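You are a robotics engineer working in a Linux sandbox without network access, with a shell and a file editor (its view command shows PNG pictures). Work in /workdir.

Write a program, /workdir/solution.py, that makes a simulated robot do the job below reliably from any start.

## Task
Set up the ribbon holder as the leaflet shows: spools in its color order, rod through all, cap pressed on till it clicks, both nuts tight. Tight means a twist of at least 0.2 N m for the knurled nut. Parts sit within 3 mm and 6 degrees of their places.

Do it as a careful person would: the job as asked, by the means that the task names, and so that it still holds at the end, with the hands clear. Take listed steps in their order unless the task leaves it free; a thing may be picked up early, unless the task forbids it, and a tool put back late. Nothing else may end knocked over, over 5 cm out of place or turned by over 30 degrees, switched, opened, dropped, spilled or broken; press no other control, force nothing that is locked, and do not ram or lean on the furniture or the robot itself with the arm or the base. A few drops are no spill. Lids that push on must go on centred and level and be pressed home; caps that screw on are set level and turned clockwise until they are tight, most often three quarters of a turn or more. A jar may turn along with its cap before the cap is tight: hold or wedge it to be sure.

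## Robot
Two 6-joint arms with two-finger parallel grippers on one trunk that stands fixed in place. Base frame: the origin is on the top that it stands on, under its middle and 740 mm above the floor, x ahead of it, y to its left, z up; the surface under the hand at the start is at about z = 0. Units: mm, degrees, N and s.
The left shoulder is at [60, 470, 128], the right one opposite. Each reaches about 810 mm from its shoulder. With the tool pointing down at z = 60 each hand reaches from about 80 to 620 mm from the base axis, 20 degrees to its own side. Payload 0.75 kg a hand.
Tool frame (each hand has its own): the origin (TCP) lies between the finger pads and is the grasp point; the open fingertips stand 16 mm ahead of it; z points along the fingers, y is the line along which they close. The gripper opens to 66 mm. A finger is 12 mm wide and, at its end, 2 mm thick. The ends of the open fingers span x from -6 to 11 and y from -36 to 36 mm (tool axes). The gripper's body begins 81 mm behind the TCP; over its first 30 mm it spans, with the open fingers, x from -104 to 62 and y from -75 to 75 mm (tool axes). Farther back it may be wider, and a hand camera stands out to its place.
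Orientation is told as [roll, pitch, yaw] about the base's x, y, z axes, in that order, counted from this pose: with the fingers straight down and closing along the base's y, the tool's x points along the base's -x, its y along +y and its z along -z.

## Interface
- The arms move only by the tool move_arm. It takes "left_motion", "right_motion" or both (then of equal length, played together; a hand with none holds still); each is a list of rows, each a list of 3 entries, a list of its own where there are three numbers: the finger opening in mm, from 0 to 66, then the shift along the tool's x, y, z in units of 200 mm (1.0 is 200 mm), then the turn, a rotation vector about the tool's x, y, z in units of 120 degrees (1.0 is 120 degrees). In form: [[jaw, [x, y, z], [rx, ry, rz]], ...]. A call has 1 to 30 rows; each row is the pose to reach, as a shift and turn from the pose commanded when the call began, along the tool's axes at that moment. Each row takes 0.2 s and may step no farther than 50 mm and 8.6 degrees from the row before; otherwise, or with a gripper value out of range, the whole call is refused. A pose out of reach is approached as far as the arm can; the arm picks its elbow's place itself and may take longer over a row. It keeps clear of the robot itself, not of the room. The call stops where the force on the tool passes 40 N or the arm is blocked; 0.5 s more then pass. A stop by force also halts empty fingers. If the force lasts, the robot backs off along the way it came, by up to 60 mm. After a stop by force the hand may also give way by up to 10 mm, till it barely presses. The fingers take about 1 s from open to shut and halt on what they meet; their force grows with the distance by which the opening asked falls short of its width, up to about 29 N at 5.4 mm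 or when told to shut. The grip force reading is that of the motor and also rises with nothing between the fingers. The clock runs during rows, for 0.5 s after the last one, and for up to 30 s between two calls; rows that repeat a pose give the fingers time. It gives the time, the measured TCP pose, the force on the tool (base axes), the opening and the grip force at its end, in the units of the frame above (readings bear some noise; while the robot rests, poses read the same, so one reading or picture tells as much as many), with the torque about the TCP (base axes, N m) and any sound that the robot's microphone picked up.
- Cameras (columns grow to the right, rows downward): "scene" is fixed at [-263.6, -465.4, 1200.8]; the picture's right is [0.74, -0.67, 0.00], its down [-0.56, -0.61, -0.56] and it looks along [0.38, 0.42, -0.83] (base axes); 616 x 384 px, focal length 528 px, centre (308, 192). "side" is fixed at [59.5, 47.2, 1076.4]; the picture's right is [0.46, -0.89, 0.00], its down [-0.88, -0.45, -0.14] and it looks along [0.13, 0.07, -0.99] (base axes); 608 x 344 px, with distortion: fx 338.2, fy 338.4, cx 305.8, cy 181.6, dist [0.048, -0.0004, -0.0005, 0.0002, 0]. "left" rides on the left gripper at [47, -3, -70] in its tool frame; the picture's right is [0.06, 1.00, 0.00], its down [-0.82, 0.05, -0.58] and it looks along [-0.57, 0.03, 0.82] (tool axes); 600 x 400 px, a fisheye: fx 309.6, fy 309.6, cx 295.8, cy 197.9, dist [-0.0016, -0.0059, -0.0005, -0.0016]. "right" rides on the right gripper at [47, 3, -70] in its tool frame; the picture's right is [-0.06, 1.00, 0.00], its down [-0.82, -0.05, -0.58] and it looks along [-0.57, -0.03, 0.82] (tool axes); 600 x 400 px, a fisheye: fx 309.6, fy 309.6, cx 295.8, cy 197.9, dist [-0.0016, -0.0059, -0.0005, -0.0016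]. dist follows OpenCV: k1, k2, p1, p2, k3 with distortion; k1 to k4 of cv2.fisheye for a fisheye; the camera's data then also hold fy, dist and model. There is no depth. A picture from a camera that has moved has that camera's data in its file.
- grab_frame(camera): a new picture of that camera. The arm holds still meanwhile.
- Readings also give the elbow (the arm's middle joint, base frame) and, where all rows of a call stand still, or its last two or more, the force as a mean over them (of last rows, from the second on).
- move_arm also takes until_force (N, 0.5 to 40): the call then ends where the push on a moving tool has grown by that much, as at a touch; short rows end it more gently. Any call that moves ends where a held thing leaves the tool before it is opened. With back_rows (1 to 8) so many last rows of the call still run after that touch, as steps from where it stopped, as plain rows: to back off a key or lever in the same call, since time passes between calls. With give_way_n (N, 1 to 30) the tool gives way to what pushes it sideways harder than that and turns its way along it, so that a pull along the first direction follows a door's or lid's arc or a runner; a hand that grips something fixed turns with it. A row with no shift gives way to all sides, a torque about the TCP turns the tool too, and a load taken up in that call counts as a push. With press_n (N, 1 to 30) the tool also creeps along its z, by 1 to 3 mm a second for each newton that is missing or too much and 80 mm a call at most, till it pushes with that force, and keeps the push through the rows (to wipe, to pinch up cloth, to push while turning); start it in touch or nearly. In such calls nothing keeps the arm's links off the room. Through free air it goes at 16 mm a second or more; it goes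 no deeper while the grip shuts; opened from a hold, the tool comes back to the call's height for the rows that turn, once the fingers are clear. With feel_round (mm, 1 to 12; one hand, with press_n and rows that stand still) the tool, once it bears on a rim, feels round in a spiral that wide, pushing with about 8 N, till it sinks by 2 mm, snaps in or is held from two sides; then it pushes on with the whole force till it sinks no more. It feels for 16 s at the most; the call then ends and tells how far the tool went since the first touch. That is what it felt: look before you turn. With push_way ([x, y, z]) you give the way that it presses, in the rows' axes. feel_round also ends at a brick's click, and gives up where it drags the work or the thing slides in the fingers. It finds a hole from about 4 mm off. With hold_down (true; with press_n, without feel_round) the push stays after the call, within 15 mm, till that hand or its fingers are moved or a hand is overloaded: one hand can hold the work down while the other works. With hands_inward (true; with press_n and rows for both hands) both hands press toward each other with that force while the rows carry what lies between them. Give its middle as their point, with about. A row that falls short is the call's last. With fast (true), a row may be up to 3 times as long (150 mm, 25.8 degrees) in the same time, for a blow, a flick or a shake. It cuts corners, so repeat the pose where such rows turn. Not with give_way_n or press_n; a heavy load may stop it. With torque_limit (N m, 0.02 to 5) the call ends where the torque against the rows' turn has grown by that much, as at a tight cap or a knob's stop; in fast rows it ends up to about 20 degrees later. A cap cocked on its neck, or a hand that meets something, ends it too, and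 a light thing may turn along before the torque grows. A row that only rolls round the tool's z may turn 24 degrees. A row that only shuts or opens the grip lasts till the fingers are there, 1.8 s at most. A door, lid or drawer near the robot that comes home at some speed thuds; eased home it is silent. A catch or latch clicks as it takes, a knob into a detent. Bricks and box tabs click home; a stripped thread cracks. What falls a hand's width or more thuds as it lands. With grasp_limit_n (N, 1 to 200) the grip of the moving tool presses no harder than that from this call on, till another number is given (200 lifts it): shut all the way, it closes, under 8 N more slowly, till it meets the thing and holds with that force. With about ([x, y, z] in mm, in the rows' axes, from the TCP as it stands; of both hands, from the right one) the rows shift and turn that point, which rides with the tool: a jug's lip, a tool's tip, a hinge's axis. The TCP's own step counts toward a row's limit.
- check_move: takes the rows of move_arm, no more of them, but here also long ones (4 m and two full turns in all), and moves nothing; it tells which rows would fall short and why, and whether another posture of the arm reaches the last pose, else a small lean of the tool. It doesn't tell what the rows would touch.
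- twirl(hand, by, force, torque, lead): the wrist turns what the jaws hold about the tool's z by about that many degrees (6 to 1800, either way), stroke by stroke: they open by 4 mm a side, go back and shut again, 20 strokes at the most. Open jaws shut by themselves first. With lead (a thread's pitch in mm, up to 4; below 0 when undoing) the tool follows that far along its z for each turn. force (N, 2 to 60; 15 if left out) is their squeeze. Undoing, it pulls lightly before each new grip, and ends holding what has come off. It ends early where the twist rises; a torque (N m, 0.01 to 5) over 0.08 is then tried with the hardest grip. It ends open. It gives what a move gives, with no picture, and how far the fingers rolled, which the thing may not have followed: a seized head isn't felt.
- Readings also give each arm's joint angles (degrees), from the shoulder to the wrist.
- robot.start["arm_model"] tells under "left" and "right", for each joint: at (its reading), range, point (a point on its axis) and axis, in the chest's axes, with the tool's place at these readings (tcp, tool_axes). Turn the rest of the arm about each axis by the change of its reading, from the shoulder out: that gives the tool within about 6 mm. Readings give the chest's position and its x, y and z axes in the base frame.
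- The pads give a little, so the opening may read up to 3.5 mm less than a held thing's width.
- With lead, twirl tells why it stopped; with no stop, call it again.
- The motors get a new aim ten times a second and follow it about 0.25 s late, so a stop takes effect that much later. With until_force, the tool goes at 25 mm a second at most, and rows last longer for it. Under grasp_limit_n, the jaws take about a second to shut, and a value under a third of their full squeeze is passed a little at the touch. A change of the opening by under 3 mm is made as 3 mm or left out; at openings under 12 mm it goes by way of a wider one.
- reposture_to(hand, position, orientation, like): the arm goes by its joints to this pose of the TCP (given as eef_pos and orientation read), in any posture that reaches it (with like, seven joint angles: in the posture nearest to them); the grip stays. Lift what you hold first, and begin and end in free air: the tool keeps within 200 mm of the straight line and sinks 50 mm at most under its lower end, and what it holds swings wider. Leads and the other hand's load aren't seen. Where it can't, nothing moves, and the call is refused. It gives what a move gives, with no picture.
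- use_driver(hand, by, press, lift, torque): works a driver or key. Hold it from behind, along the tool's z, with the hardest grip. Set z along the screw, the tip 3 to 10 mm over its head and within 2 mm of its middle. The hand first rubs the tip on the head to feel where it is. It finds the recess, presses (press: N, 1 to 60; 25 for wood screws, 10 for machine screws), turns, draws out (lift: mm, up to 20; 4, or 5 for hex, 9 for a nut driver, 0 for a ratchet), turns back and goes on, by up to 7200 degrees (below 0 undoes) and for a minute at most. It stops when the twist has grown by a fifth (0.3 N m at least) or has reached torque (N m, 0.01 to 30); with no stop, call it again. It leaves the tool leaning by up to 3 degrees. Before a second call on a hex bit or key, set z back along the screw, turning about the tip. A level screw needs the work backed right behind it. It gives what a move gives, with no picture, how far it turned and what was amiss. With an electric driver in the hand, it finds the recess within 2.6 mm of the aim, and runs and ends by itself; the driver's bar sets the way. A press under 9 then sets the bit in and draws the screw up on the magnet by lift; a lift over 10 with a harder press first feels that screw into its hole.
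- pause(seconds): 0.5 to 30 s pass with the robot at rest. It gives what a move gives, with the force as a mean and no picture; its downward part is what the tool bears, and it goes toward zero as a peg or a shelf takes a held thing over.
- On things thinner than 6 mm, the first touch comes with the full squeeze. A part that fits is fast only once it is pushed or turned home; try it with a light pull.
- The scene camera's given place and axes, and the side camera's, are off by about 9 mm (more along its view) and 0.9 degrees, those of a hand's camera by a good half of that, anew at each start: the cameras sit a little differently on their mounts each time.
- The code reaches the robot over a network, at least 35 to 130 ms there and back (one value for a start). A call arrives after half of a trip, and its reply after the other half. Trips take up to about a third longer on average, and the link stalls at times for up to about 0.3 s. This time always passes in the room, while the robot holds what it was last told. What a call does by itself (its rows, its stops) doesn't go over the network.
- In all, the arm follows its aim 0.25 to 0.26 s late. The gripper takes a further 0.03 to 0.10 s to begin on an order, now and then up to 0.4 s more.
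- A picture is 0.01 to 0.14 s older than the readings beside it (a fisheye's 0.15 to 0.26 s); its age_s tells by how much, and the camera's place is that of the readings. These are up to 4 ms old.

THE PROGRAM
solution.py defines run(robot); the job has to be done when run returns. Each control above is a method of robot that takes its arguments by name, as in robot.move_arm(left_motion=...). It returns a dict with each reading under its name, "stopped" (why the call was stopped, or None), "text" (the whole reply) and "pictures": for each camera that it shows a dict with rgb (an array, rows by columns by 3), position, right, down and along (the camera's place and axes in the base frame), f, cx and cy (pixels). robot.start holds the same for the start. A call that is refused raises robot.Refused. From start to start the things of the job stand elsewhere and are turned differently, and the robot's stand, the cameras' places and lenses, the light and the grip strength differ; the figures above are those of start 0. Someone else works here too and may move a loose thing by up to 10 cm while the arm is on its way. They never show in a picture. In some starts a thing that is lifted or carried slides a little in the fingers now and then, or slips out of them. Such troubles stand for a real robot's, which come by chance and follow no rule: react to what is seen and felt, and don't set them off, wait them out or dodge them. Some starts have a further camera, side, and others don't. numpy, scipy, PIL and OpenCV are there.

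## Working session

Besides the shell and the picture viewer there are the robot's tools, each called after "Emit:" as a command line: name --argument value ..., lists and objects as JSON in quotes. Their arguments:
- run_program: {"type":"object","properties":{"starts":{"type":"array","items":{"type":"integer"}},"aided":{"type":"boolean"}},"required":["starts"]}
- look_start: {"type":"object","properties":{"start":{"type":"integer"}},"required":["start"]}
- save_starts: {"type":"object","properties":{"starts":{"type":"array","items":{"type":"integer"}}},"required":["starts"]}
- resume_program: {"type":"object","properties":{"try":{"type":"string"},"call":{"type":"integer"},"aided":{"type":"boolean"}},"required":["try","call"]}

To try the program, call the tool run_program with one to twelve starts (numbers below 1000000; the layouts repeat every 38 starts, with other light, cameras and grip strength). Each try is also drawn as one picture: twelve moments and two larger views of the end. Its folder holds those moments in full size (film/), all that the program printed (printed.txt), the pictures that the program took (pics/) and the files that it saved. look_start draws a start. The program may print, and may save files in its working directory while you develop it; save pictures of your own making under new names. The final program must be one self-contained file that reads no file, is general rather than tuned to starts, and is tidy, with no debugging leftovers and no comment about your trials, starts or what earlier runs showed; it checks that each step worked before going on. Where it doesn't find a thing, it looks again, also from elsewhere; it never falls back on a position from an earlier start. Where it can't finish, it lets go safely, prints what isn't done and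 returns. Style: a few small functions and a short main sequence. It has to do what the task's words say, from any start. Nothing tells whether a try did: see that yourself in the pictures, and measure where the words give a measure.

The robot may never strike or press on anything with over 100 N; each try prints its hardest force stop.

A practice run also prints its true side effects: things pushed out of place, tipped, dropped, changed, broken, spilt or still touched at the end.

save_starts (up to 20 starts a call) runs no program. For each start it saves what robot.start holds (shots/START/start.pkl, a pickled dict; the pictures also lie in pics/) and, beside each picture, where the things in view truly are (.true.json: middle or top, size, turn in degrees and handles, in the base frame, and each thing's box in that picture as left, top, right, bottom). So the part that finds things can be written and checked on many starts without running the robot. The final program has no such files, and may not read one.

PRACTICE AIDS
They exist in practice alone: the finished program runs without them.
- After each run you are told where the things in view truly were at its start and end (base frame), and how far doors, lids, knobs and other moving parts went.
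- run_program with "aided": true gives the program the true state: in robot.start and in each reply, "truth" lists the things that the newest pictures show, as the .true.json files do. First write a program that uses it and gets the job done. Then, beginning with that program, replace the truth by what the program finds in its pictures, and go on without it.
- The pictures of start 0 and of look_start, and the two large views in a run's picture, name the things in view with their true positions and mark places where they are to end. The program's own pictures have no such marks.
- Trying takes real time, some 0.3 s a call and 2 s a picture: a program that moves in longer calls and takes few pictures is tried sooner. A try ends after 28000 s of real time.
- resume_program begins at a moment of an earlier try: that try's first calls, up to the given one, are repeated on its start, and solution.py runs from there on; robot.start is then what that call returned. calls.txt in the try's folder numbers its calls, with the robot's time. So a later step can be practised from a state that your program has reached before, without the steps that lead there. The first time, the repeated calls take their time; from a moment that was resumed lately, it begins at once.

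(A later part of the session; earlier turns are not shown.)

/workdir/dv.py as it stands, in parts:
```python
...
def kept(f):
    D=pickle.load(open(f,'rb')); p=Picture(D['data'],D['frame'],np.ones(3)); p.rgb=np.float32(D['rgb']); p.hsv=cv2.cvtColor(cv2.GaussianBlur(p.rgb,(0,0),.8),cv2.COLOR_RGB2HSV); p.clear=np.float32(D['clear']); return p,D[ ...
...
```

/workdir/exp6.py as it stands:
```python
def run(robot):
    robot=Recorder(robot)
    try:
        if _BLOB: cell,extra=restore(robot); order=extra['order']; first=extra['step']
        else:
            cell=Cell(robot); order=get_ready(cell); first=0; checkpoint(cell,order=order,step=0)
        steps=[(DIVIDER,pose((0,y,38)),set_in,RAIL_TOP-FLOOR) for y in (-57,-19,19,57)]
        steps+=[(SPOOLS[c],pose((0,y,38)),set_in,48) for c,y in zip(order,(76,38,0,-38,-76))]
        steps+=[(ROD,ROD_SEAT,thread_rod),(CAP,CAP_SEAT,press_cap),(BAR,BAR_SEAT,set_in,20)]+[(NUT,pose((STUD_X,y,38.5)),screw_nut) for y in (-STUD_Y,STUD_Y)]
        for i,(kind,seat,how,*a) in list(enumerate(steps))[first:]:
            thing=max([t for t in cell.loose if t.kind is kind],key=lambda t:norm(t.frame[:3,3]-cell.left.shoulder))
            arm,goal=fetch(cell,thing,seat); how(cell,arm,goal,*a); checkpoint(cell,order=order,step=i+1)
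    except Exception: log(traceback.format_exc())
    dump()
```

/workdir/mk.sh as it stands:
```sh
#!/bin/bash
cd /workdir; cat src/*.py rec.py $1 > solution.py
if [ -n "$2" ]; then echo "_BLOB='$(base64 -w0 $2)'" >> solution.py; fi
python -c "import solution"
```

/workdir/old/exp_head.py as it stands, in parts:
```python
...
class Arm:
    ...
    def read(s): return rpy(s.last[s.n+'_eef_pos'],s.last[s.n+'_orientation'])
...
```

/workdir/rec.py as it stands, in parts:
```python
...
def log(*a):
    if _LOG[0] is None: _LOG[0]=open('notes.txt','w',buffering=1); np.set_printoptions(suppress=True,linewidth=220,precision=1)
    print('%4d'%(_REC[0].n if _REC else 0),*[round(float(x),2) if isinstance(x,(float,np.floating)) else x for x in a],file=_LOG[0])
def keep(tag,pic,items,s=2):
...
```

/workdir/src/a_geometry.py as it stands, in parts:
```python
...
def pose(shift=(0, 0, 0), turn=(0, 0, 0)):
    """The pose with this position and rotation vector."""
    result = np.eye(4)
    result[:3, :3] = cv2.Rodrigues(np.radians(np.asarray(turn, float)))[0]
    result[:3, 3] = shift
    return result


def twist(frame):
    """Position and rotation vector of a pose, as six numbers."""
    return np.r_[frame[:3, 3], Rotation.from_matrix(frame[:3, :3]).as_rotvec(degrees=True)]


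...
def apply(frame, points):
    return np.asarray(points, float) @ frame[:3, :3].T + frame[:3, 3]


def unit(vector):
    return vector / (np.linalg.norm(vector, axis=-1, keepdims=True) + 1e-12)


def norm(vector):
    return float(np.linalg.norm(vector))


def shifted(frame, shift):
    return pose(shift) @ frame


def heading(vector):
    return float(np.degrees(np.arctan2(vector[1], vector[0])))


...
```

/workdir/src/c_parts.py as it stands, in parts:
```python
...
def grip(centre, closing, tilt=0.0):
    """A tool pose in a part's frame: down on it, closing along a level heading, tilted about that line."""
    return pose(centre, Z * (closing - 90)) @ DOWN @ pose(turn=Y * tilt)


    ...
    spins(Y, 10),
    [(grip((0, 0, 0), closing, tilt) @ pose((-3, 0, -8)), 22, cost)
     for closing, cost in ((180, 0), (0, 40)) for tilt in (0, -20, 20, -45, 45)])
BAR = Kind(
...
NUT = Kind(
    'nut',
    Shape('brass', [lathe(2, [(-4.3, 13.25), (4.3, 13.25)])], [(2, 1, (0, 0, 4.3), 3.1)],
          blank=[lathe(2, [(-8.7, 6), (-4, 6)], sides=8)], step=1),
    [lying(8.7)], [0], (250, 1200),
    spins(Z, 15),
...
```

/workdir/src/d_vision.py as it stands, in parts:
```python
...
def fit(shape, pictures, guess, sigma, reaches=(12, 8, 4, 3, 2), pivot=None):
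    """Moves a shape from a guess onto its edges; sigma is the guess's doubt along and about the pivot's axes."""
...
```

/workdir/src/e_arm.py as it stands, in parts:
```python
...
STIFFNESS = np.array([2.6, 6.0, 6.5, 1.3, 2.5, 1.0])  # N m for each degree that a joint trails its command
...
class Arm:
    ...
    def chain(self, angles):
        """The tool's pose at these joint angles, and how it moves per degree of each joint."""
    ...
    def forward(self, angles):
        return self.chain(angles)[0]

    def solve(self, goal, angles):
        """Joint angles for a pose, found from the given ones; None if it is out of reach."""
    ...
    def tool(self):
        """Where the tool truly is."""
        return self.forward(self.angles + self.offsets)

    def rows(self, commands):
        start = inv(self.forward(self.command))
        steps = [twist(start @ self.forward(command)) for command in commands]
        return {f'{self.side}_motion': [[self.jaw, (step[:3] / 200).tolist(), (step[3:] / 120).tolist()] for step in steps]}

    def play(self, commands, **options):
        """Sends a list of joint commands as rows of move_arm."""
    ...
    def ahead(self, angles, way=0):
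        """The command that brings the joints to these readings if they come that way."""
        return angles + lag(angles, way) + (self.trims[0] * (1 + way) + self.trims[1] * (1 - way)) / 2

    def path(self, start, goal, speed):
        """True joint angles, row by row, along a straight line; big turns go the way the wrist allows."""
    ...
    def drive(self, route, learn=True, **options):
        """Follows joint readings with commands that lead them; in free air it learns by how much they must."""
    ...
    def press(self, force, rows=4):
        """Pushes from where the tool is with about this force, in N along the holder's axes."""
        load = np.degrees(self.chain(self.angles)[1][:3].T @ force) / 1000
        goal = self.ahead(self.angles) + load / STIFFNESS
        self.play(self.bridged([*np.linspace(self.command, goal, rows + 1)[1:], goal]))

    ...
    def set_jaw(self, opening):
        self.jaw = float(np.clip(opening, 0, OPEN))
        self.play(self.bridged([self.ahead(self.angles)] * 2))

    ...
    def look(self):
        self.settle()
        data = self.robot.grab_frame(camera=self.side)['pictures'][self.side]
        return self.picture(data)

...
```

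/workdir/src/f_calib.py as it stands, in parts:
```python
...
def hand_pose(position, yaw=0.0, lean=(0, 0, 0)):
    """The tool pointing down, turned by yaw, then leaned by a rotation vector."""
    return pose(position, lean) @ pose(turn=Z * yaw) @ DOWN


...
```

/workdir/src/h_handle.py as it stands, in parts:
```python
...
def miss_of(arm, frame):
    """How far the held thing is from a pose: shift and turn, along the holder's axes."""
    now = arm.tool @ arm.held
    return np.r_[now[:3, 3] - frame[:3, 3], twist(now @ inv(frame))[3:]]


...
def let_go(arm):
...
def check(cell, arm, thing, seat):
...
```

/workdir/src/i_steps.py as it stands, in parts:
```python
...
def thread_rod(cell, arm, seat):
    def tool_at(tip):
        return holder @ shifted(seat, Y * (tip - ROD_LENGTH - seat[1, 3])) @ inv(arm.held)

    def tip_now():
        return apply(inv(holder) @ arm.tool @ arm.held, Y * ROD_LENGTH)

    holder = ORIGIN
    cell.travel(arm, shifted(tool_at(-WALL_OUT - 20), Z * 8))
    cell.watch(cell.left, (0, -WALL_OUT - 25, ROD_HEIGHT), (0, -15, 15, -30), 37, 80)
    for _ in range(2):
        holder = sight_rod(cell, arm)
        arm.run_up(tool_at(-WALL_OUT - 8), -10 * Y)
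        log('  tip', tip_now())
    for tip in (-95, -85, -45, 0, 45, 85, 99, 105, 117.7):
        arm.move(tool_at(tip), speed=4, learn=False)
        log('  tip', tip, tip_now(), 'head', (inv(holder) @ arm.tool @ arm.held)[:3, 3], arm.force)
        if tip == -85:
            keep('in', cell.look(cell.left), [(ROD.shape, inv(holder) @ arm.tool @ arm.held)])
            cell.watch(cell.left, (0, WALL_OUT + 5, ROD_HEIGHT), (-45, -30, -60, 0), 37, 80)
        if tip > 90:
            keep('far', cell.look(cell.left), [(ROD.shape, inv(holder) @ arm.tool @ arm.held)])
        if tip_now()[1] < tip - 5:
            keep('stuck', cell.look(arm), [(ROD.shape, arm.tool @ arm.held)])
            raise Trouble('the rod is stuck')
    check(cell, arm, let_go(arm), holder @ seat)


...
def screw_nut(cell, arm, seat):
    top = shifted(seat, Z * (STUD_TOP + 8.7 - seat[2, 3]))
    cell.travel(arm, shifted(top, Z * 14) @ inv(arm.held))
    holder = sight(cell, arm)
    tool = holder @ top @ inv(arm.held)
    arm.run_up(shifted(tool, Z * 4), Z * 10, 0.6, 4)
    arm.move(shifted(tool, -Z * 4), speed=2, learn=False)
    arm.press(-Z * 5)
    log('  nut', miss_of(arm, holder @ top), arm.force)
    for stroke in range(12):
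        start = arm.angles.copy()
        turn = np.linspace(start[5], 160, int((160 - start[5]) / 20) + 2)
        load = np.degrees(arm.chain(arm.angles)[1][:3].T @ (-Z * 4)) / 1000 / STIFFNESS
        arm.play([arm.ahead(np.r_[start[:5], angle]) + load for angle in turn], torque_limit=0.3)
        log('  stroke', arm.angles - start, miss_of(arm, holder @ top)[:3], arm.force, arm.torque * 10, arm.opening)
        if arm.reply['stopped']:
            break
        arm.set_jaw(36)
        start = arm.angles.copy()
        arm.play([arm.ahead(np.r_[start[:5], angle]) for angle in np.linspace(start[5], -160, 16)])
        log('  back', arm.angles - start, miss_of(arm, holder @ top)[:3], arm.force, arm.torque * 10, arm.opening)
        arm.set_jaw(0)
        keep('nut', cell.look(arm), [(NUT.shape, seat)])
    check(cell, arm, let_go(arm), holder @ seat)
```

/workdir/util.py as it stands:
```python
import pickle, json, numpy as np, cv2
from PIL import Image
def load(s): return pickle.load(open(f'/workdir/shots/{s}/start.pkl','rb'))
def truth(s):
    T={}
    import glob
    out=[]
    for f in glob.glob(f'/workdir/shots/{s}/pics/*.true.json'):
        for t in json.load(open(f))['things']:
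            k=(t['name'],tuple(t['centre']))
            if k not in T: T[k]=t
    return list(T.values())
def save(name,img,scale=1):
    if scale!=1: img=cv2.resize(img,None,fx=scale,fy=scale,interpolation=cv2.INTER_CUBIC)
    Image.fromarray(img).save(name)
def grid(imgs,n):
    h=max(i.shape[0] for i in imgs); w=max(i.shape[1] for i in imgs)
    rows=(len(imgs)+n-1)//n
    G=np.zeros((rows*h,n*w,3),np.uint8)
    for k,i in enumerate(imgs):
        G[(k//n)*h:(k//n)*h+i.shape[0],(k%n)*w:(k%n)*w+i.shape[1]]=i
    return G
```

```bash
cd /workdir; cat runs/024_start0/notes.txt | grep -v CHECK.*row | cut -c1-220 | tail -n +12
```

```text
 452   run up 2 [-0.1  0.5 -0.5]
 454   back 8 [-0.2  1.6  1.2] [ 1.1 -4.9 -4.2] [-1.2  0.1 -0.2]
 455   back 16 [-0.2  1.6  1.1] [ -0.6 -17.   -3.1] [ 0.4 -0.1 -0.9]
 456   back 24 [-0.3  1.5  1. ] [ -1.  -25.4  -2.6] [ 1.2  0.8 -0.4]
 457   cap 8 [ 0.9  3.4 -0.   0.7  0.4  0.4] [ 1.1  7.3 -0.5] [-0.4  2.5  0.4] right [-0.3  1.6  1.1] [ -0.8 -25.8  -2.9]
 458   cap 12 [1.  3.3 0.1 0.7 0.4 0.4] [-2.8 13.8 -4.2] [-2.6 -1.8 -0.3] right [-0.3  1.5  1. ] [  0.1 -25.4  -2.7]
 459   cap 16 [0.9 3.2 0.1 0.7 0.4 0.4] [-3.  18.8 -4.8] [-3.  -2.   0.5] right [-0.3  1.5  1. ] [  0.7 -25.5  -2.6]
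 460   cap 20 [0.9 3.2 0.3 0.8 0.4 0.3] [ 0.2 21.7  0. ] [-3.   2.  -0.3] right [-0.3  1.5  1. ] [  0.9 -25.   -2. ]
 461   cap 24 [0.9 3.3 0.3 0.8 0.4 0.3] [-3.1 27.3 -4.8] [-4.7 -1.6  0.7] right [-0.3  1.5  1. ] [ -0.3 -24.9  -2.2]
 462   cap 28 [0.9 3.1 0.3 0.8 0.4 0.4] [-2.2 30.9 -3.4] [-4.2 -3.2  1.7] right [-0.3  1.5  1. ] [  0.9 -24.5  -2.3]
 463   cap 32 [0.9 3.2 0.4 0.9 0.4 0.4] [-2.5 36.  -2. ] [-6.7  1.5  0.8] right [-0.3  1.4  1. ] [  1.7 -25.4  -1.6]
 464   TEXT move_arm stopped in row 3 (left hand): the force on the tool passed its limit at 40 N (the readings are from after the stop); the commanded pose is now the measured one
 464 STOPPED left stopped in row 3 (left hand): the force on the tool passed its limit at 40 N (the readings are from after the stop); the commanded pose is now the measured one
 464   cap 36 [1.  3.2 0.5 0.9 0.3 0.3] [-0.5  0.1 -1.5] [-0.7 -0.9  0. ] right [-0.1  1.8  1.4] [-0.6  0.1 -1.1]
 473   check 0.37 48 [0.3 2.6 2.5] [ 2.4 -0.2 -0.6]
 476 CHECKPOINT {'order': ['red', 'orange', 'yellow', 'green', 'blue'], 'step': 11} real 85 clock 729.9
 476 pick guide bar
 480 approach left cost 18 [  86.5    3.2   16.5 -133.5 -120.6   -0.2]
 485   seen 0.95 [-0.8 -0.   0.6] [-0.   0.  -0.1]
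 487   run up 2 [-0.3 -1.1 -1.5]
 489   closed 17.0 [ 0.3  0.1 -1.1  0.  -0.1  0.1] [ 4.1 -2.2 -0.2]
 494   sight 1.0 124 [ 0.6 -0.  -0.4  0.  -0.1  0.1]
 494   holder 0.5 54 [-0.3  0.5  0.4  0.   0.   0. ]
 496   run up 2 [ 0.2 -1.6 -2.5]
 497   entering [-0.  -0.9 13.9  0.2 -0.   0. ] [ 0.8 -1.7  3.1]
 498   going 6 [-0.9  0.2  6.5  0.1 -0.2  0. ] [ 1.4 -1.4  3.5]
 499   down [-0.6 -0.5 -0.4  0.1 -0.2  0. ] [ 1.7 -2.2  7.9]
 504   check 0.99 139 [-0.7  0.6 -0.4] [-0.4  0.1 -0. ]
 504 CHECKPOINT {'order': ['red', 'orange', 'yellow', 'green', 'blue'], 'step': 12} real 121 clock 771.0
 504 pick nut
 505 approach left cost 7 [120.3 266.7  17.4  -3.  180.   -0. ]
 509   seen 0.56 [-0.9  0.3  0.7] [ 0.  -0.   5.9]
 510   run up 1 [-0.6  0.2 -0.2]
 512   closed 25.2 [-0.5  0.6 -0.2  0.1 -0.   0.1] [ 4.1 -0.1  0. ]
 517   sight 0.74 59 [-0.9 -0.   2.7  0.   6.3  0. ]
 517   holder 0.89 73 [-0.2  0.5  0.3  0.   0.   0. ]
 519   run up 2 [-0.2  0.4 -0.5]
 521   nut [-0.9 -0.5 -2.5  0.1 -0.  -0.1] [-1.7  4.5 -2.1]
 522   stroke [ -0.1  -0.   -0.1  -0.1   0.4 184.8] [-0.4  1.6 -2.3] [-2.6  6.  -1.9] [-1.5 -1.1  0. ] 25.2
 524   back [   0.1   -0.    -0.     0.     0.1 -319.4] [-2.3 -0.3 -0. ] [-1.4  2.5 -1.3] [-0.1 -0.5 -0.1] 36.3
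 528   stroke [ -0.    0.   -0.1  -0.2   0.3 320. ] [-0.7  1.7  0.8] [-0.9  1.5  0.5] [ 0.1  0.4 -0.1] 25.5
 530   back [   0.1   -0.    -0.1   -0.1    0.2 -319.3] [-1.6  1.1  1.6] [-2.   2.  -1.8] [-1.  -0.8  0.1] 35.5
 534   stroke [  0.    0.    0.1  -0.2   0.1 319.1] [-0.7  1.5  2.3] [ 1.3 -2.4 -0.2] [1.1 1.  0.1] 25.2
 536   back [   0.1   -0.    -0.1   -0.     0.1 -319.6] [-1.7  1.2  3. ] [-1.5  1.  -1. ] [-0.7 -0.8 -0.3] 36.3
 540   stroke [  0.1  -0.   -0.   -0.1   0.3 319.1] [-1.5  2.4  4.6] [-2.1  3.2 -1.2] [ 0.4 -0.4 -0.2] 0.0
 542   back [   0.    -0.1   -0.2    0.     0.2 -319. ] [-1.4  1.8  7.6] [ 1.1 -1.2 -0.1] [ 1.1  0.7 -0.3] 35.9
 546   stroke [  0.   -0.    0.1  -0.    0.  318.6] [-2.2  1.9  7.6] [ 0.3  0.5 -0.3] [ 0.5  0.6 -0.2] 0.0
 548   back [   0.1   -0.    -0.1   -0.     0.  -318.8] [-3.   1.9  8.1] [ 0.6 -0.8 -1.6] [ 0.  -0.5  0.2] 35.9
 552   stroke [  0.    0.   -0.1  -0.2   0.1 318.8] [-2.4  2.2  8.7] [-1.6  3.3 -0.7] [-1.1 -0.3  0.1] 0.0
 554   back [  -0.    -0.    -0.    -0.1    0.1 -319.1] [-2.5  2.4  9.5] [-0.6  2.2 -1.2] [-1.4  0.6 -0.2] 35.9
 558   stroke [  0.   -0.    0.    0.    0.1 318.5] [-2.6  2.8  9.7] [-1.1  1.6 -0.5] [-1.6 -0.4  0.1] 0.0
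 560   back [   0.1   -0.    -0.3    0.1    0.3 -319.2] [-4.2  2.1 12.6] [-0.1  3.3 -1. ] [ 0.2 -0.5 -0.1] 35.9
 564   stroke [  0.    0.   -0.1  -0.1   0.2 319.1] [-4.4  2.7 13.1] [-2.8  6.6 -1.3] [-1.2 -0.4 -0.1] 0.0
 566   back [   0.1   -0.    -0.3   -0.1    0.4 -319.4] [-5.  2. 16.] [-1.   2.2 -1.3] [ 0.3 -0.3 -0.2] 35.9
 570   stroke [  0.   -0.    0.1  -0.    0.1 318.8] [-5.7  2.4 17.3] [ 1.4 -0.7 -1. ] [-0.5  0.3  0.3] 0.0
 572   back [   0.    -0.    -0.1    0.    -0.  -319. ] [-6.8  1.5 17.8] [ 0.6 -0.9  0.7] [ 1.  -0.2  0.1] 35.9
 576   stroke [  0.1   0.    0.   -0.    0.  318.8] [-7.1  1.5 18.2] [ 0.9 -2.7  0. ] [ 1.5  0.3 -0.6] 0.0
 578   back [   0.1   -0.    -0.2   -0.1    0.2 -318.8] [-7.7  1.4 19.6] [ 1.2 -1.8 -0.7] [ 0.4 -0.5 -0.4] 35.9
 582   stroke [  0.    0.   -0.    0.    0.  318.4] [-8.   1.2 19.9] [-0.7  1.4 -0.2] [-1.3 -0.9 -0.1] 0.0
 584   back [   0.1   -0.    -0.1   -0.     0.1 -319.2] [-9.7  1.  20.8] [ 2.2 -4.2  0.1] [ 0.2 -0.3  0. ] 35.9
 588   stroke [  0.1   0.   -0.1  -0.    0.1 318.9] [-10.5   1.   21.6] [ 1.5 -3.7  1.6] [ 1.4  0.5 -0.4] 0.0
 590   back [   0.1   -0.    -0.1   -0.1    0.1 -318.8] [-11.6   1.3  22.4] [-1.3  0.8 -1.1] [-0.6 -0.6 -0.3] 35.9
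 598   check 1.0 76 [-0.9 -0.2  4.2] [ 0.2 -0.3  0. ]
 598 CHECKPOINT {'order': ['red', 'orange', 'yellow', 'green', 'blue'], 'step': 13} real 248 clock 936.7
 598 pick nut
 604   refused [-43.9 350.2  18.2   4.3 179.9   0. ]
 610   refused [-43.9 350.2  18.2  27.7 177.8   0. ]
 616   refused [-43.9 350.2  18.2 -19.2 179.    0. ]
 622   refused [-43.9 350.2  18.2  50.7 172.7   0. ]
 628   refused [-43.9 350.2  18.2 -42.4 174.9   0. ]
 629 approach left cost 8 [-43.9 350.2  18.2  72.8 164.6   0. ]
 634   seen 0.61 [-0.5  0.8  0.6] [-0.  -0.   4.6]
 635   run up 1 [-0.5 -1.1  0.4]
 637   closed 25.9 [ 0.6 -0.4 -0.3  0.1  0.1 -0. ] [-1.4  0.4 -0.1]
 642   sight 0.73 57 [ 0.1  0.  -0.5  0.1  0.1 -0.2]
 642   holder 0.88 219 [ 0.   0.3  0.5 -0.   0.   0.1]
 646   run up 4 [ 1.  -0.4 -0.4]
 648   nut [-0.2 -0.5 -2.7  0.1 -0.   0. ] [ 2.2 -2.2 -0.4]
 649   stroke [  0.2   0.    0.1   0.   -0.9 178. ] [ 0.8 -5.  -3.1] [ 6.5 -6.6 -5.5] [ 1.   2.  -2.4] 25.2
 651   back [   0.1   -0.    -0.1   -0.1   -0.  -318. ] [-0.3 -5.1 -2.5] [-0.1  1.4 -2.1] [-1.6 -0.8 -0.3] 35.9
 655   stroke [  0.1   0.    0.1   0.2   0.1 319.3] [ 0.5 -3.  -2.9] [-2.9  0.5  1.8] [1.  1.5 0.1] 25.2
 657   back [   0.1   -0.    -0.     0.    -0.  -318.7] [ 0.3 -3.8 -2.5] [-0.1  0.8 -1.9] [-0.1 -0.7  0. ] 36.3
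 661   stroke [  0.1  -0.    0.    0.3   0.  318.7] [ 0.6 -3.4 -2.4] [-0.1 -0.9 -0.6] [0.8 1.7 0.2] 25.5
 663   back [   0.1   -0.    -0.1   -0.1    0.  -318.9] [ 0.5 -4.  -1.9] [-1.1  1.9 -1.7] [-0.1 -0.6  0. ] 36.6
 667   stroke [  0.2  -0.    0.1   0.    0.1 319.6] [ 0.6 -2.8 -2.2] [-1.2  1.7  0. ] [1.3 1.6 0.1] 25.2
 669   back [   0.    -0.    -0.1    0.     0.  -319.4] [ 1.  -3.4 -1.2] [-1.6  2.6 -1.9] [-1.3 -0.6  0.6] 36.3
 673   stroke [  0.1  -0.1   0.1   0.3  -0.1 319.4] [ 0.4 -3.4 -1.1] [-2.3  0.8  0.9] [-1.7  0.   0.2] 25.5
 675   back [   0.1   -0.    -0.     0.    -0.  -318.9] [ 0.3 -4.  -0.6] [-0.5  0.  -1.4] [-1.7 -0.8  0.5] 36.6
 679   stroke [  0.2  -0.    0.1   0.2   0.1 318.3] [ 0.2 -2.8 -0.7] [-1.6  0.2  0.2] [2.1 1.  0. ] 25.2
 681   back [   0.1   -0.    -0.1    0.1    0.1 -318.7] [-0.2 -3.4 -0.2] [-2.9  2.2 -1.9] [-1.6 -1.1 -0.3] 36.3
 685   stroke [  0.2   0.    0.   -0.1   0.2 319. ] [-0.2 -2.4 -0. ] [-1.3  0.8  0. ] [1.7 1.  0.2] 25.5
 687   back [   0.1   -0.1   -0.     0.1   -0.  -319.3] [-1.2 -3.3  0.5] [-0.8  1.5 -1.3] [-0.4 -0.7 -0.3] 36.6
 691   stroke [ -0.   -0.   -0.    0.2   0.2 318.9] [ 0.2 -1.7  0.7] [-0.2 -0.7  0.6] [1.3 1.3 0. ] 25.5
 693   back [   0.1   -0.    -0.1    0.2    0.  -318.9] [-0.2 -2.9  1.3] [-0.7  1.6 -2.5] [-1.4 -0.8  0. ] 35.5
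 697   stroke [  0.2   0.   -0.   -0.    0.2 319.1] [-0.3 -2.4  1.5] [ 0.1  0.3 -0.2] [ 2.3  1.2 -0.3] 25.2
 699   back [   0.    -0.1   -0.1    0.2   -0.  -318.4] [ 0.3 -3.2  2.3] [-0.8  0.7 -1.2] [-0.3 -0.3  0. ] 36.3
 703   stroke [  0.2  -0.    0.1   0.    0.2 318.6] [-0.2 -2.2  2.2] [-2.   1.1 -0.7] [ 1.6  0.7 -0.6] 25.9
 705   back [   0.1   -0.    -0.1    0.1    0.  -318.6] [ 0.  -3.3  2.9] [-1.8  2.5 -3.1] [-1.2 -1.  -0.2] 35.9
 709   stroke [  0.1  -0.    0.1   0.2   0.1 318.4] [ 0.5 -2.6  3.2] [-3.7  2.7  0.2] [-0.8  0.1  0.4] 25.2
 711   back [   0.1   -0.    -0.1    0.     0.  -318.9] [ 0.5 -3.4  3.6] [-1.   0.6 -1.5] [-0.7 -0.9  0. ] 36.3
 715   stroke [  0.1  -0.1   0.    0.1   0.2 318.3] [ 0.2 -2.6  3.8] [-1.2  0.7  0.3] [ 0.7  0.1 -0.2] 25.2
 717   back [   0.1   -0.    -0.     0.1    0.1 -318.4] [-0.3 -3.2  4. ] [-2.   2.8 -1.9] [-1.9 -1.1 -0.1] 36.3
 725   check 0.74 74 [-0.7  0.   4.7] [-0.4 -0.4  0.5]
 725 CHECKPOINT {'order': ['red', 'orange', 'yellow', 'green', 'blue'], 'step': 14} real 428 clock 1114.5
```

```bash
cd /workdir; python - <<'E'
import pickle, numpy as np
np.set_printoptions(suppress=True,linewidth=220,precision=2)
for run,a,b in (('022_start0',459,464),('023_start0',462,468),('024_start0',453,464)):
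    for m in pickle.load(open(f'runs/{run}/moves.pkl','rb')):
        if a<=m['n']<=b and m['side']=='left': print(run,m['n'],m['tool'][:3,3],m['tool'][:3,2],m['f'],m.get('t'))
E
grep -n "sight\|holder" runs/02[234]_start0/notes.txt | grep " 45[12]"; python - <<'E'
import json
d=json.load(open('/workdir/shots/0/pics/000_scene.true.json')) if __import__('os').path.exists('/workdir/shots/0/pics/000_scene.true.json') else None
import glob
f=glob.glob('/workdir/shots/0/**/*.true.json',recursive=True); print(f)
for t in json.load(open(f[0])):
    if any(k in str(t) for k in ('cap','nut')): print(t)
E
```

```text
022_start0 461 [  0.2  115.04  48.01] [ 0.   -0.01 -1.  ] [-5.3  6.7 -0.9] None
022_start0 463 [  0.24 113.22  47.75] [ 0.   -0.01 -1.  ] [-8.1  9.   2. ] None
023_start0 463 [  0.18 113.15  50.03] [ 0.   -0.01 -1.  ] [-2.7  4.5 -0.4] None
023_start0 464 [  0.1  112.37  50.28] [-0.   -0.01 -1.  ] [-6.8  9.3  2. ] None
023_start0 465 [  0.2  112.37  50.32] [-0. -0. -1.] [-10.6  13.4   3.5] None
023_start0 466 [  0.4  112.36  50.27] [-0.  0. -1.] [-14.6  18.4   7.1] None
023_start0 467 [  0.51 112.43  50.33] [-0.    0.01 -1.  ] [-15.   20.8   6.6] None
023_start0 468 [  0.81 112.59  50.31] [-0.01  0.01 -1.  ] [-17.2  24.2   8.6] None
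024_start0 453 [  1.02 113.72  48.15] [-0.    0.03 -1.  ] [-7.3 10.6  1.8] [-0.2  -0.21  0.06]
024_start0 457 [  1.   113.75  48.19] [-0.01  0.04 -1.  ] [ 1.1  7.3 -0.5] [-0.04  0.25  0.04]
024_start0 458 [  1.1  113.67  48.29] [-0.01  0.04 -1.  ] [-2.8 13.8 -4.2] [-0.26 -0.18 -0.03]
024_start0 459 [  1.03 113.58  48.37] [-0.01  0.04 -1.  ] [-3.  18.8 -4.8] [-0.3  -0.2   0.05]
024_start0 460 [  1.03 113.58  48.52] [-0.01  0.04 -1.  ] [ 0.2 21.7  0. ] [-0.3   0.2  -0.03]
024_start0 461 [  1.02 113.64  48.56] [-0.01  0.04 -1.  ] [-3.1 27.3 -4.8] [-0.47 -0.16  0.07]
024_start0 462 [  1.08 113.52  48.58] [-0.    0.04 -1.  ] [-2.2 30.9 -3.4] [-0.42 -0.32  0.17]
024_start0 463 [  1.09 113.6   48.66] [-0.    0.04 -1.  ] [-2.5 36.  -2. ] [-0.67  0.15  0.08]
024_start0 464 [  1.13 113.59  48.7 ] [-0.    0.04 -1.  ] [-0.5  0.1 -1.5] [-0.07 -0.09  0.  ]
runs/022_start0/notes.txt:11: 452   sight 0.45 35 [-0.5 -0.1  0.8  0.1  1.  -0. ]
runs/022_start0/notes.txt:12: 452   holder 0.86 54 [ 0.2 -0.   0.7 -0.  -0.1 -0. ]
runs/023_start0/notes.txt:10: 451   sight 0.45 38 [-0.1 -0.   2.8  0.   0.8 -0.1]
runs/023_start0/notes.txt:11: 451   holder 0.81 52 [-0.   0.3  0.5 -0.  -0.1 -0. ]
['/workdir/shots/0/pics/000_side.true.json', '/workdir/shots/0/pics/000_scene.true.json', '/workdir/shots/0/pics/000_right.true.json', '/workdir/shots/0/pics/000_left.true.json']
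```

View /workdir/runs/024_start0/film.png

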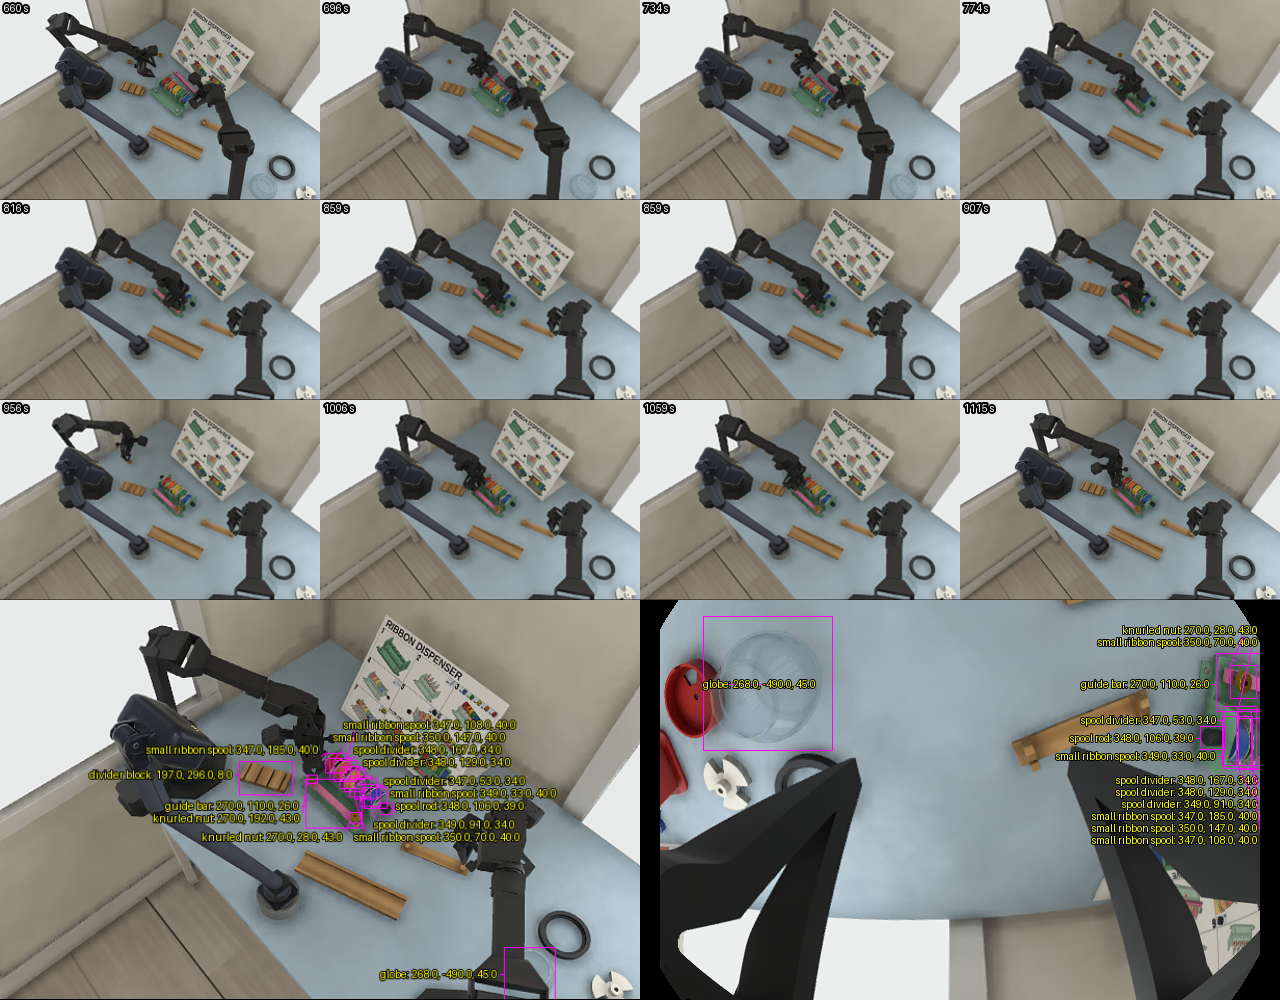

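```bash
cd /workdir; python - <<'E'
import json,glob
for f in glob.glob('/workdir/shots/0/pics/000_s*.true.json'):
    d=json.load(open(f)); print(type(d), list(d) if isinstance(d,dict) else len(d))
    for t in (d if isinstance(d,list) else d.get('things',[])):
        if any(k in str(t) for k in ('cap','nut','rod','holder','bar')): print(t)
    if isinstance(d,dict):
        for k,v in d.items():
            if k!='things': print(k,str(v)[:1500])
E
ls start0/pics pics | head -30
```

```text
<class 'dict'> ['time_s', 'things']
{'name': 'spool rod', 'centre': [355.0, -167.0, 22.0], 'size': [22.0, 22.0, 242.0], 'yaw': -158.0, 'tilt': 90, 'foot_top_z': [9.0, 35.0], 'box': [370, 176, 449, 187]}
{'name': 'guide bar', 'centre': [436.0, 134.0, 6.0], 'size': [194.0, 18.0, 11.0], 'yaw': -96.0, 'tilt': 0, 'foot_top_z': [0.0, 11.0], 'box': [309, 100, 361, 134]}
{'name': 'rod cap', 'centre': [309.0, 354.0, 11.0], 'size': [22.0, 22.0, 24.0], 'yaw': -156.0, 'tilt': 90, 'foot_top_z': [0.0, 22.0], 'box': [253, 116, 262, 125]}
{'name': 'knurled nut', 'centre': [468.0, 377.0, 7.0], 'size': [27.0, 27.0, 13.0], 'yaw': 56.0, 'tilt': 0, 'foot_top_z': [0.0, 13.0]}
{'name': 'knurled nut', 'centre': [303.0, 461.0, 7.0], 'size': [27.0, 27.0, 13.0], 'yaw': 140.0, 'tilt': 0, 'foot_top_z': [0.0, 13.0], 'box': [224, 104, 233, 112]}
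time_s 0.0
<class 'dict'> ['time_s', 'things']
{'name': 'spool rod', 'centre': [355.0, -167.0, 22.0], 'size': [22.0, 22.0, 242.0], 'yaw': -158.0, 'tilt': 90, 'foot_top_z': [9.0, 35.0], 'box': [374, 224, 467, 266]}
{'name': 'guide bar', 'centre': [436.0, 134.0, 6.0], 'size': [194.0, 18.0, 11.0], 'yaw': -96.0, 'tilt': 0, 'foot_top_z': [0.0, 11.0], 'box': [334, 138, 378, 184]}
{'name': 'rod cap', 'centre': [309.0, 354.0, 11.0], 'size': [22.0, 22.0, 24.0], 'yaw': -156.0, 'tilt': 90, 'foot_top_z': [0.0, 22.0], 'box': [268, 132, 279, 142]}
{'name': 'knurled nut', 'centre': [468.0, 377.0, 7.0], 'size': [27.0, 27.0, 13.0], 'yaw': 56.0, 'tilt': 0, 'foot_top_z': [0.0, 13.0], 'box': [304, 102, 313, 111]}
{'name': 'knurled nut', 'centre': [303.0, 461.0, 7.0], 'size': [27.0, 27.0, 13.0], 'yaw': 140.0, 'tilt': 0, 'foot_top_z': [0.0, 13.0], 'box': [245, 114, 254, 123]}
time_s 0.0
pics:

start0/pics:
000_left.json
000_left.png
000_right.json
000_right.png
000_scene.json
000_scene.png
000_side.json
000_side.png
```

```bash
cd /workdir; cat > t41.py <<'E'
from dv import *
p,fr=kept('runs/021_start0/k0400_rodb.pkl')
im=np.clip(p.data['rgb'].astype(float),0,255).astype(np.uint8)[150:330,215:480][::-1,::-1]
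a=cv2.resize(im,None,fx=4,fy=4,interpolation=cv2.INTER_CUBIC)
p,fr=kept('runs/024_start0/k0473_check.pkl')
b=cv2.resize(p.data['rgb'][60:240,200:400],None,fx=4,fy=4,interpolation=cv2.INTER_CUBIC)
cv2.imwrite('v/a.png',np.hstack([a,b])[...,::-1])
E
python t41.py
```

```text
(no output)
```

View /workdir/v/a.png

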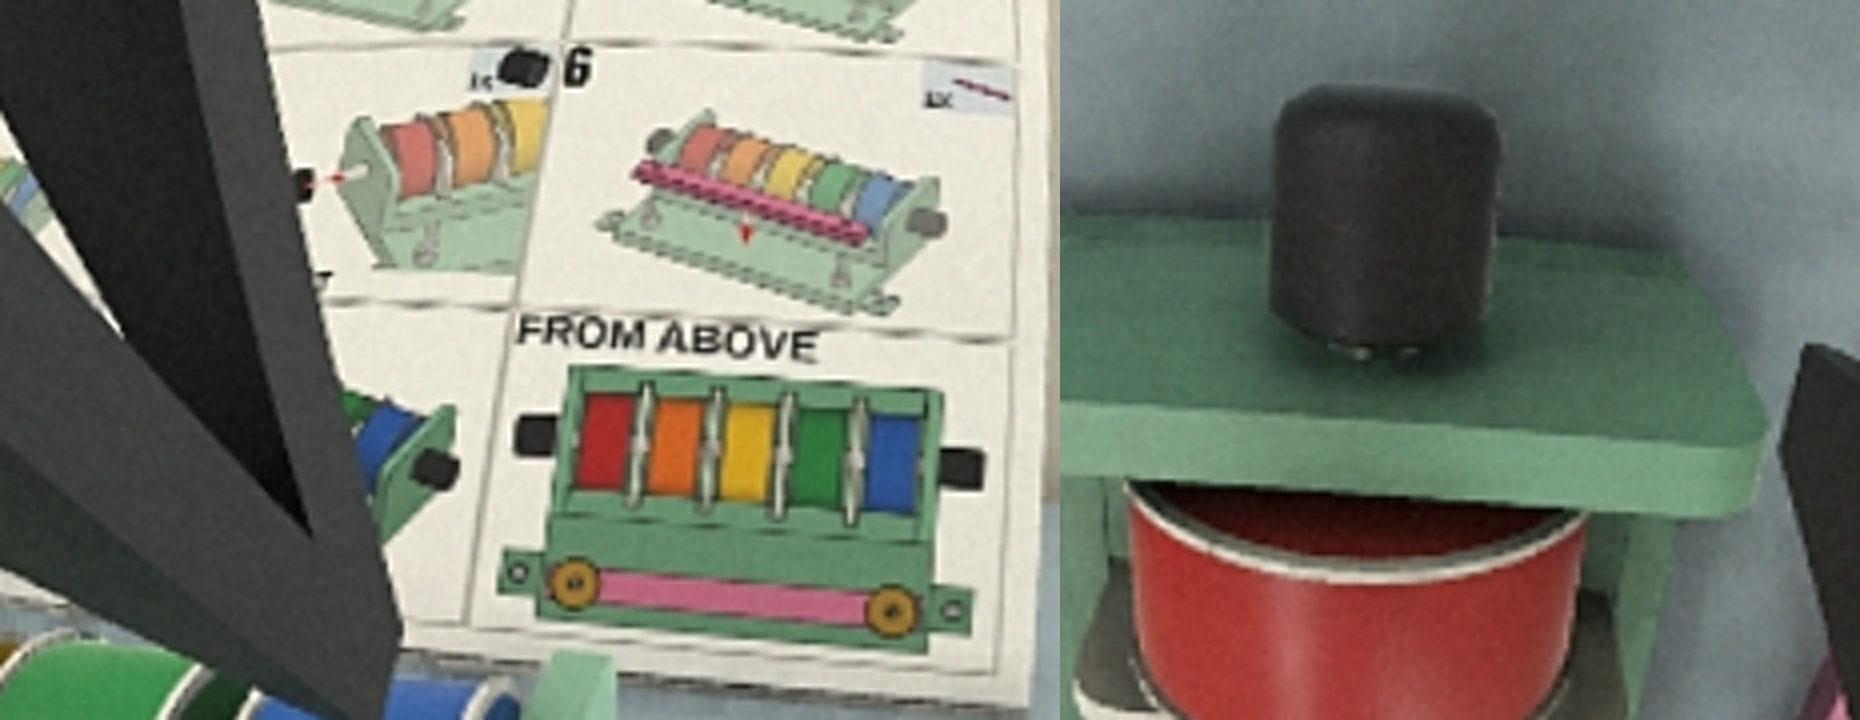

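```bash
cd /workdir; python - <<'E'
p='src/c_parts.py'; s=open(p).read()
s=s.replace('''    [(grip((0, 0, 0), closing, tilt) @ pose((-3, 0, -8)), 22, cost)
     for closing, cost in ((180, 0), (0, 40)) for tilt in (0, -20, 20, -45, 45)])''','''    [(grip((0, 2, 0), closing, way * tilt) @ pose((-3, 0, -8)), 22, cost)
     for closing, way, cost in ((180, -1, 0), (0, 1, 40)) for tilt in (25, 35, 50)])''')
open(p,'w').write(s)
p='src/e_arm.py'; s=open(p).read()
s=s.replace('''        steps = [twist(start @ self.forward(command)) for command in commands]
''','''        steps = [twist(start @ self.forward(command)) for command in commands]
        for before, step in zip(steps, steps[1:]):
            step[3:] -= 360 * unit(step[3:]) * (norm(step[3:] - before[3:]) > 180)
''')
open(p,'w').write(s)
p='src/i_steps.py'; s=open(p).read()
a=s.index("    arm.press(-Z * 5)"); b=s.index("    check(cell, arm, let_go(arm), holder @ seat)",a)
s=s[:a]+'''    log('  nut', miss_of(arm, holder @ top), arm.force)
    level = hand_pose((*apply(holder, seat[:3, 3])[:2], arm.tool[2, 3]), heading(-arm.tool[:3, 0]))
    for stroke in range(12):
        anchor = arm.solve(shifted(level, -Z * 0.8 * stroke), arm.angles + arm.offsets) - arm.offsets
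        arm.set_jaw(38)
        arm.play([arm.ahead(np.r_[arm.angles[:5], angle]) for angle in np.linspace(arm.angles[5], 160, 16)])
        anchor[5] = 160
        arm.drive(np.linspace(arm.angles, anchor, 3), learn=False)
        arm.set_jaw(23)
        log('  back', arm.tool[:3, 3] - level[:3, 3], arm.force, arm.torque * 10, arm.opening, arm.reply['left_grip_force'])
        picture = cell.look(arm)
        found = fit(NUT.shape, [picture], holder @ shifted(seat, Z * 3), (1, 1, 3, 1, 1, 1), (12, 8, 4, 3, 2))
        log('  seen', found.share, found.frame[:3, 3] - apply(holder, seat[:3, 3]))
        keep('nut', picture, [(NUT.shape, found.frame)])
        load = np.degrees(arm.chain(arm.angles)[1][:3].T @ (-Z * 8)) / 1000 / STIFFNESS
        arm.play([arm.ahead(np.r_[anchor[:5], angle]) + load for angle in np.linspace(160, -160, 17)], torque_limit=0.15)
        log('  stroke', arm.angles[5], arm.tool[:3, 3] - level[:3, 3], arm.force, arm.torque * 10, arm.opening)
        if arm.reply['stopped']:
            arm.set_jaw(0)
            for k in range(12):
                arm.play([arm.command - np.eye(6)[5] * 1.0] * 2)
                log('  tight', arm.angles[5], arm.command[5], arm.torque * 10)
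                if arm.torque[2] > 0.5:
                    break
            break
'''+s[b:]
open(p,'w').write(s)
E
./mk.sh exp6.py runs/021_start0/ck0427.pkl
```

```text
(no output)
```

Emit:
resume_program --try "021_start0" --call 426

```text
start 0: the program ran to its end; ended at 660 s after 0 calls; force stops 0; side effects: none; picture: runs/025_start0/film.png
truly, at the start (base frame, mm): spool divider middle [158.0, 368.0, 27.0], turned -61.0 degrees; spool divider middle [174.0, 338.0, 27.0], turned -61.0 degrees; spool divider middle [191.0, 308.0, 27.0], turned -61.0 degrees; spool divider middle [207.0, 279.0, 27.0], turned -61.0 degrees; small ribbon spool middle [168.0, -135.0, 33.0], turned -160.0 degrees; small ribbon spool middle [112.0, 20.0, 33.0], turned -160.0 degrees; small ribbon spool middle [187.0, -186.0, 33.0], turned -160.0 degrees; small ribbon spool middle [131.0, -31.0, 33.0], turned -160.0 degrees; small ribbon spool middle [149.0, -83.0, 33.0], turned -160.0 degrees; spool rod middle [355.0, -167.0, 22.0], turned -158.0 degrees; guide bar middle [436.0, 134.0, 6.0], turned -96.0 degrees; rod cap middle [309.0, 354.0, 11.0], turned -156.0 degrees; knurled nut middle [468.0, 377.0, 7.0], turned 56.0 degrees; knurled nut middle [303.0, 461.0, 7.0], turned 140.0 degrees; divider block middle [183.0, 323.0, 8.0], turned -61.0 degrees; spool cradle middle [148.0, -83.0, 7.0], turned -70.0 degrees
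truly, at the end (base frame, mm): spool divider middle [348.0, 167.0, 34.0], turned -90.0 degrees; spool divider middle [348.0, 129.0, 34.0], turned -90.0 degrees; spool divider middle [349.0, 91.0, 34.0], turned -90.0 degrees; spool divider middle [347.0, 53.0, 34.0], turned -90.0 degrees; small ribbon spool middle [347.0, 185.0, 40.0], turned 0.0 degrees; small ribbon spool middle [350.0, 147.0, 40.0], turned -180.0 degrees; small ribbon spool middle [347.0, 108.0, 40.0], turned 0.0 degrees; small ribbon spool middle [350.0, 70.0, 40.0], turned 179.0 degrees; small ribbon spool middle [349.0, 33.0, 40.0], turned -180.0 degrees; spool rod middle [348.0, 105.0, 39.0], turned -180.0 degrees; guide bar middle [436.0, 134.0, 6.0], turned -96.0 degrees; rod cap middle [309.0, 354.0, 11.0], turned -156.0 degrees; knurled nut middle [468.0, 377.0, 7.0], turned 56.0 degrees; knurled nut middle [303.0, 461.0, 7.0], turned 140.0 degrees; divider block middle [197.0, 296.0, 8.0], turned -62.0 degrees; rod rest middle [354.0, -169.0, 12.0], turned -67.0 degrees
```

```bash
cd /workdir; cat runs/025_start0/notes.txt | grep -v CHECK.*row | cut -c1-200
```

```text
 427 pick cap
 427 Traceback (most recent call last):
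  File "solution.py", line 1499, in run
    arm,goal=fetch(cell,thing,seat); how(cell,arm,goal,*a); checkpoint(cell,order=order,step=i+1)
             ~~~~~^^^^^^^^^^^^^^^^^
  File "solution.py", line 1268, in fetch
    return pick(cell, thing, options)
  File "solution.py", line 1181, in pick
    arm, goal = grasp(cell, thing, options)
                ~~~~~^^^^^^^^^^^^^^^^^^^^^^
  File "solution.py", line 1168, in grasp
    _, arm, (hold, width, _), start, goal = approach(cell, options)
                                            ~~~~~~~~^^^^^^^^^^^^^^^
  File "solution.py", line 1149, in approach
    raise Trouble('no arm can get at it')
<run_path>.Trouble: no arm can get at it
```

```bash
cd /workdir; sed -i 's/for closing, way, cost in ((180, -1, 0), (0, 1, 40))/for closing, way, cost in ((0, -1, 0), (180, 1, 40))/' src/c_parts.py; ./mk.sh exp6.py runs/021_start0/ck0427.pkl
```

```text
(no output)
```

Emit:
resume_program --try "021_start0" --call 426

```text
start 0: the program ran to its end; ended at 1098 s after 272 calls; force stops 1, the hardest at 40 N; side effects: none; picture: runs/026_start0/film.png
truly, at the start (base frame, mm): spool divider middle [158.0, 368.0, 27.0], turned -61.0 degrees; spool divider middle [174.0, 338.0, 27.0], turned -61.0 degrees; spool divider middle [191.0, 308.0, 27.0], turned -61.0 degrees; spool divider middle [207.0, 279.0, 27.0], turned -61.0 degrees; small ribbon spool middle [168.0, -135.0, 33.0], turned -160.0 degrees; small ribbon spool middle [112.0, 20.0, 33.0], turned -160.0 degrees; small ribbon spool middle [187.0, -186.0, 33.0], turned -160.0 degrees; small ribbon spool middle [131.0, -31.0, 33.0], turned -160.0 degrees; small ribbon spool middle [149.0, -83.0, 33.0], turned -160.0 degrees; spool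 rod middle [355.0, -167.0, 22.0], turned -158.0 degrees; guide bar middle [436.0, 134.0, 6.0], turned -96.0 degrees; rod cap middle [309.0, 354.0, 11.0], turned -156.0 degrees; knurled nut middle [468.0, 377.0, 7.0], turned 56.0 degrees; knurled nut middle [303.0, 461.0, 7.0], turned 140.0 degrees; divider block middle [183.0, 323.0, 8.0], turned -61.0 degrees; spool cradle middle [148.0, -83.0, 7.0], turned -70.0 degrees
truly, at the end (base frame, mm): spool divider middle [348.0, 167.0, 34.0], turned -90.0 degrees; spool divider middle [348.0, 129.0, 34.0], turned -90.0 degrees; spool divider middle [349.0, 91.0, 34.0], turned -90.0 degrees; spool divider middle [347.0, 53.0, 34.0], turned -90.0 degrees; small ribbon spool middle [347.0, 185.0, 40.0], turned 0.0 degrees; small ribbon spool middle [350.0, 147.0, 40.0], turned -180.0 degrees; small ribbon spool middle [347.0, 108.0, 40.0], turned 0.0 degrees; small ribbon spool middle [350.0, 70.0, 40.0], turned 179.0 degrees; small ribbon spool middle [349.0, 33.0, 40.0], turned -180.0 degrees; spool rod middle [347.0, 105.0, 39.0], turned 180.0 degrees; guide bar middle [270.0, 109.0, 25.0], turned -90.0 degrees; rod cap middle [347.0, 223.0, 39.0], turned 1.0 degrees; knurled nut middle [270.0, 28.0, 37.0], turned -30.0 degrees; knurled nut middle [270.0, 192.0, 37.0], turned 42.0 degrees; divider block middle [197.0, 296.0, 8.0], turned -62.0 degrees; globe middle [268.0, -490.0, 45.0], turned -90.0 degrees
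```

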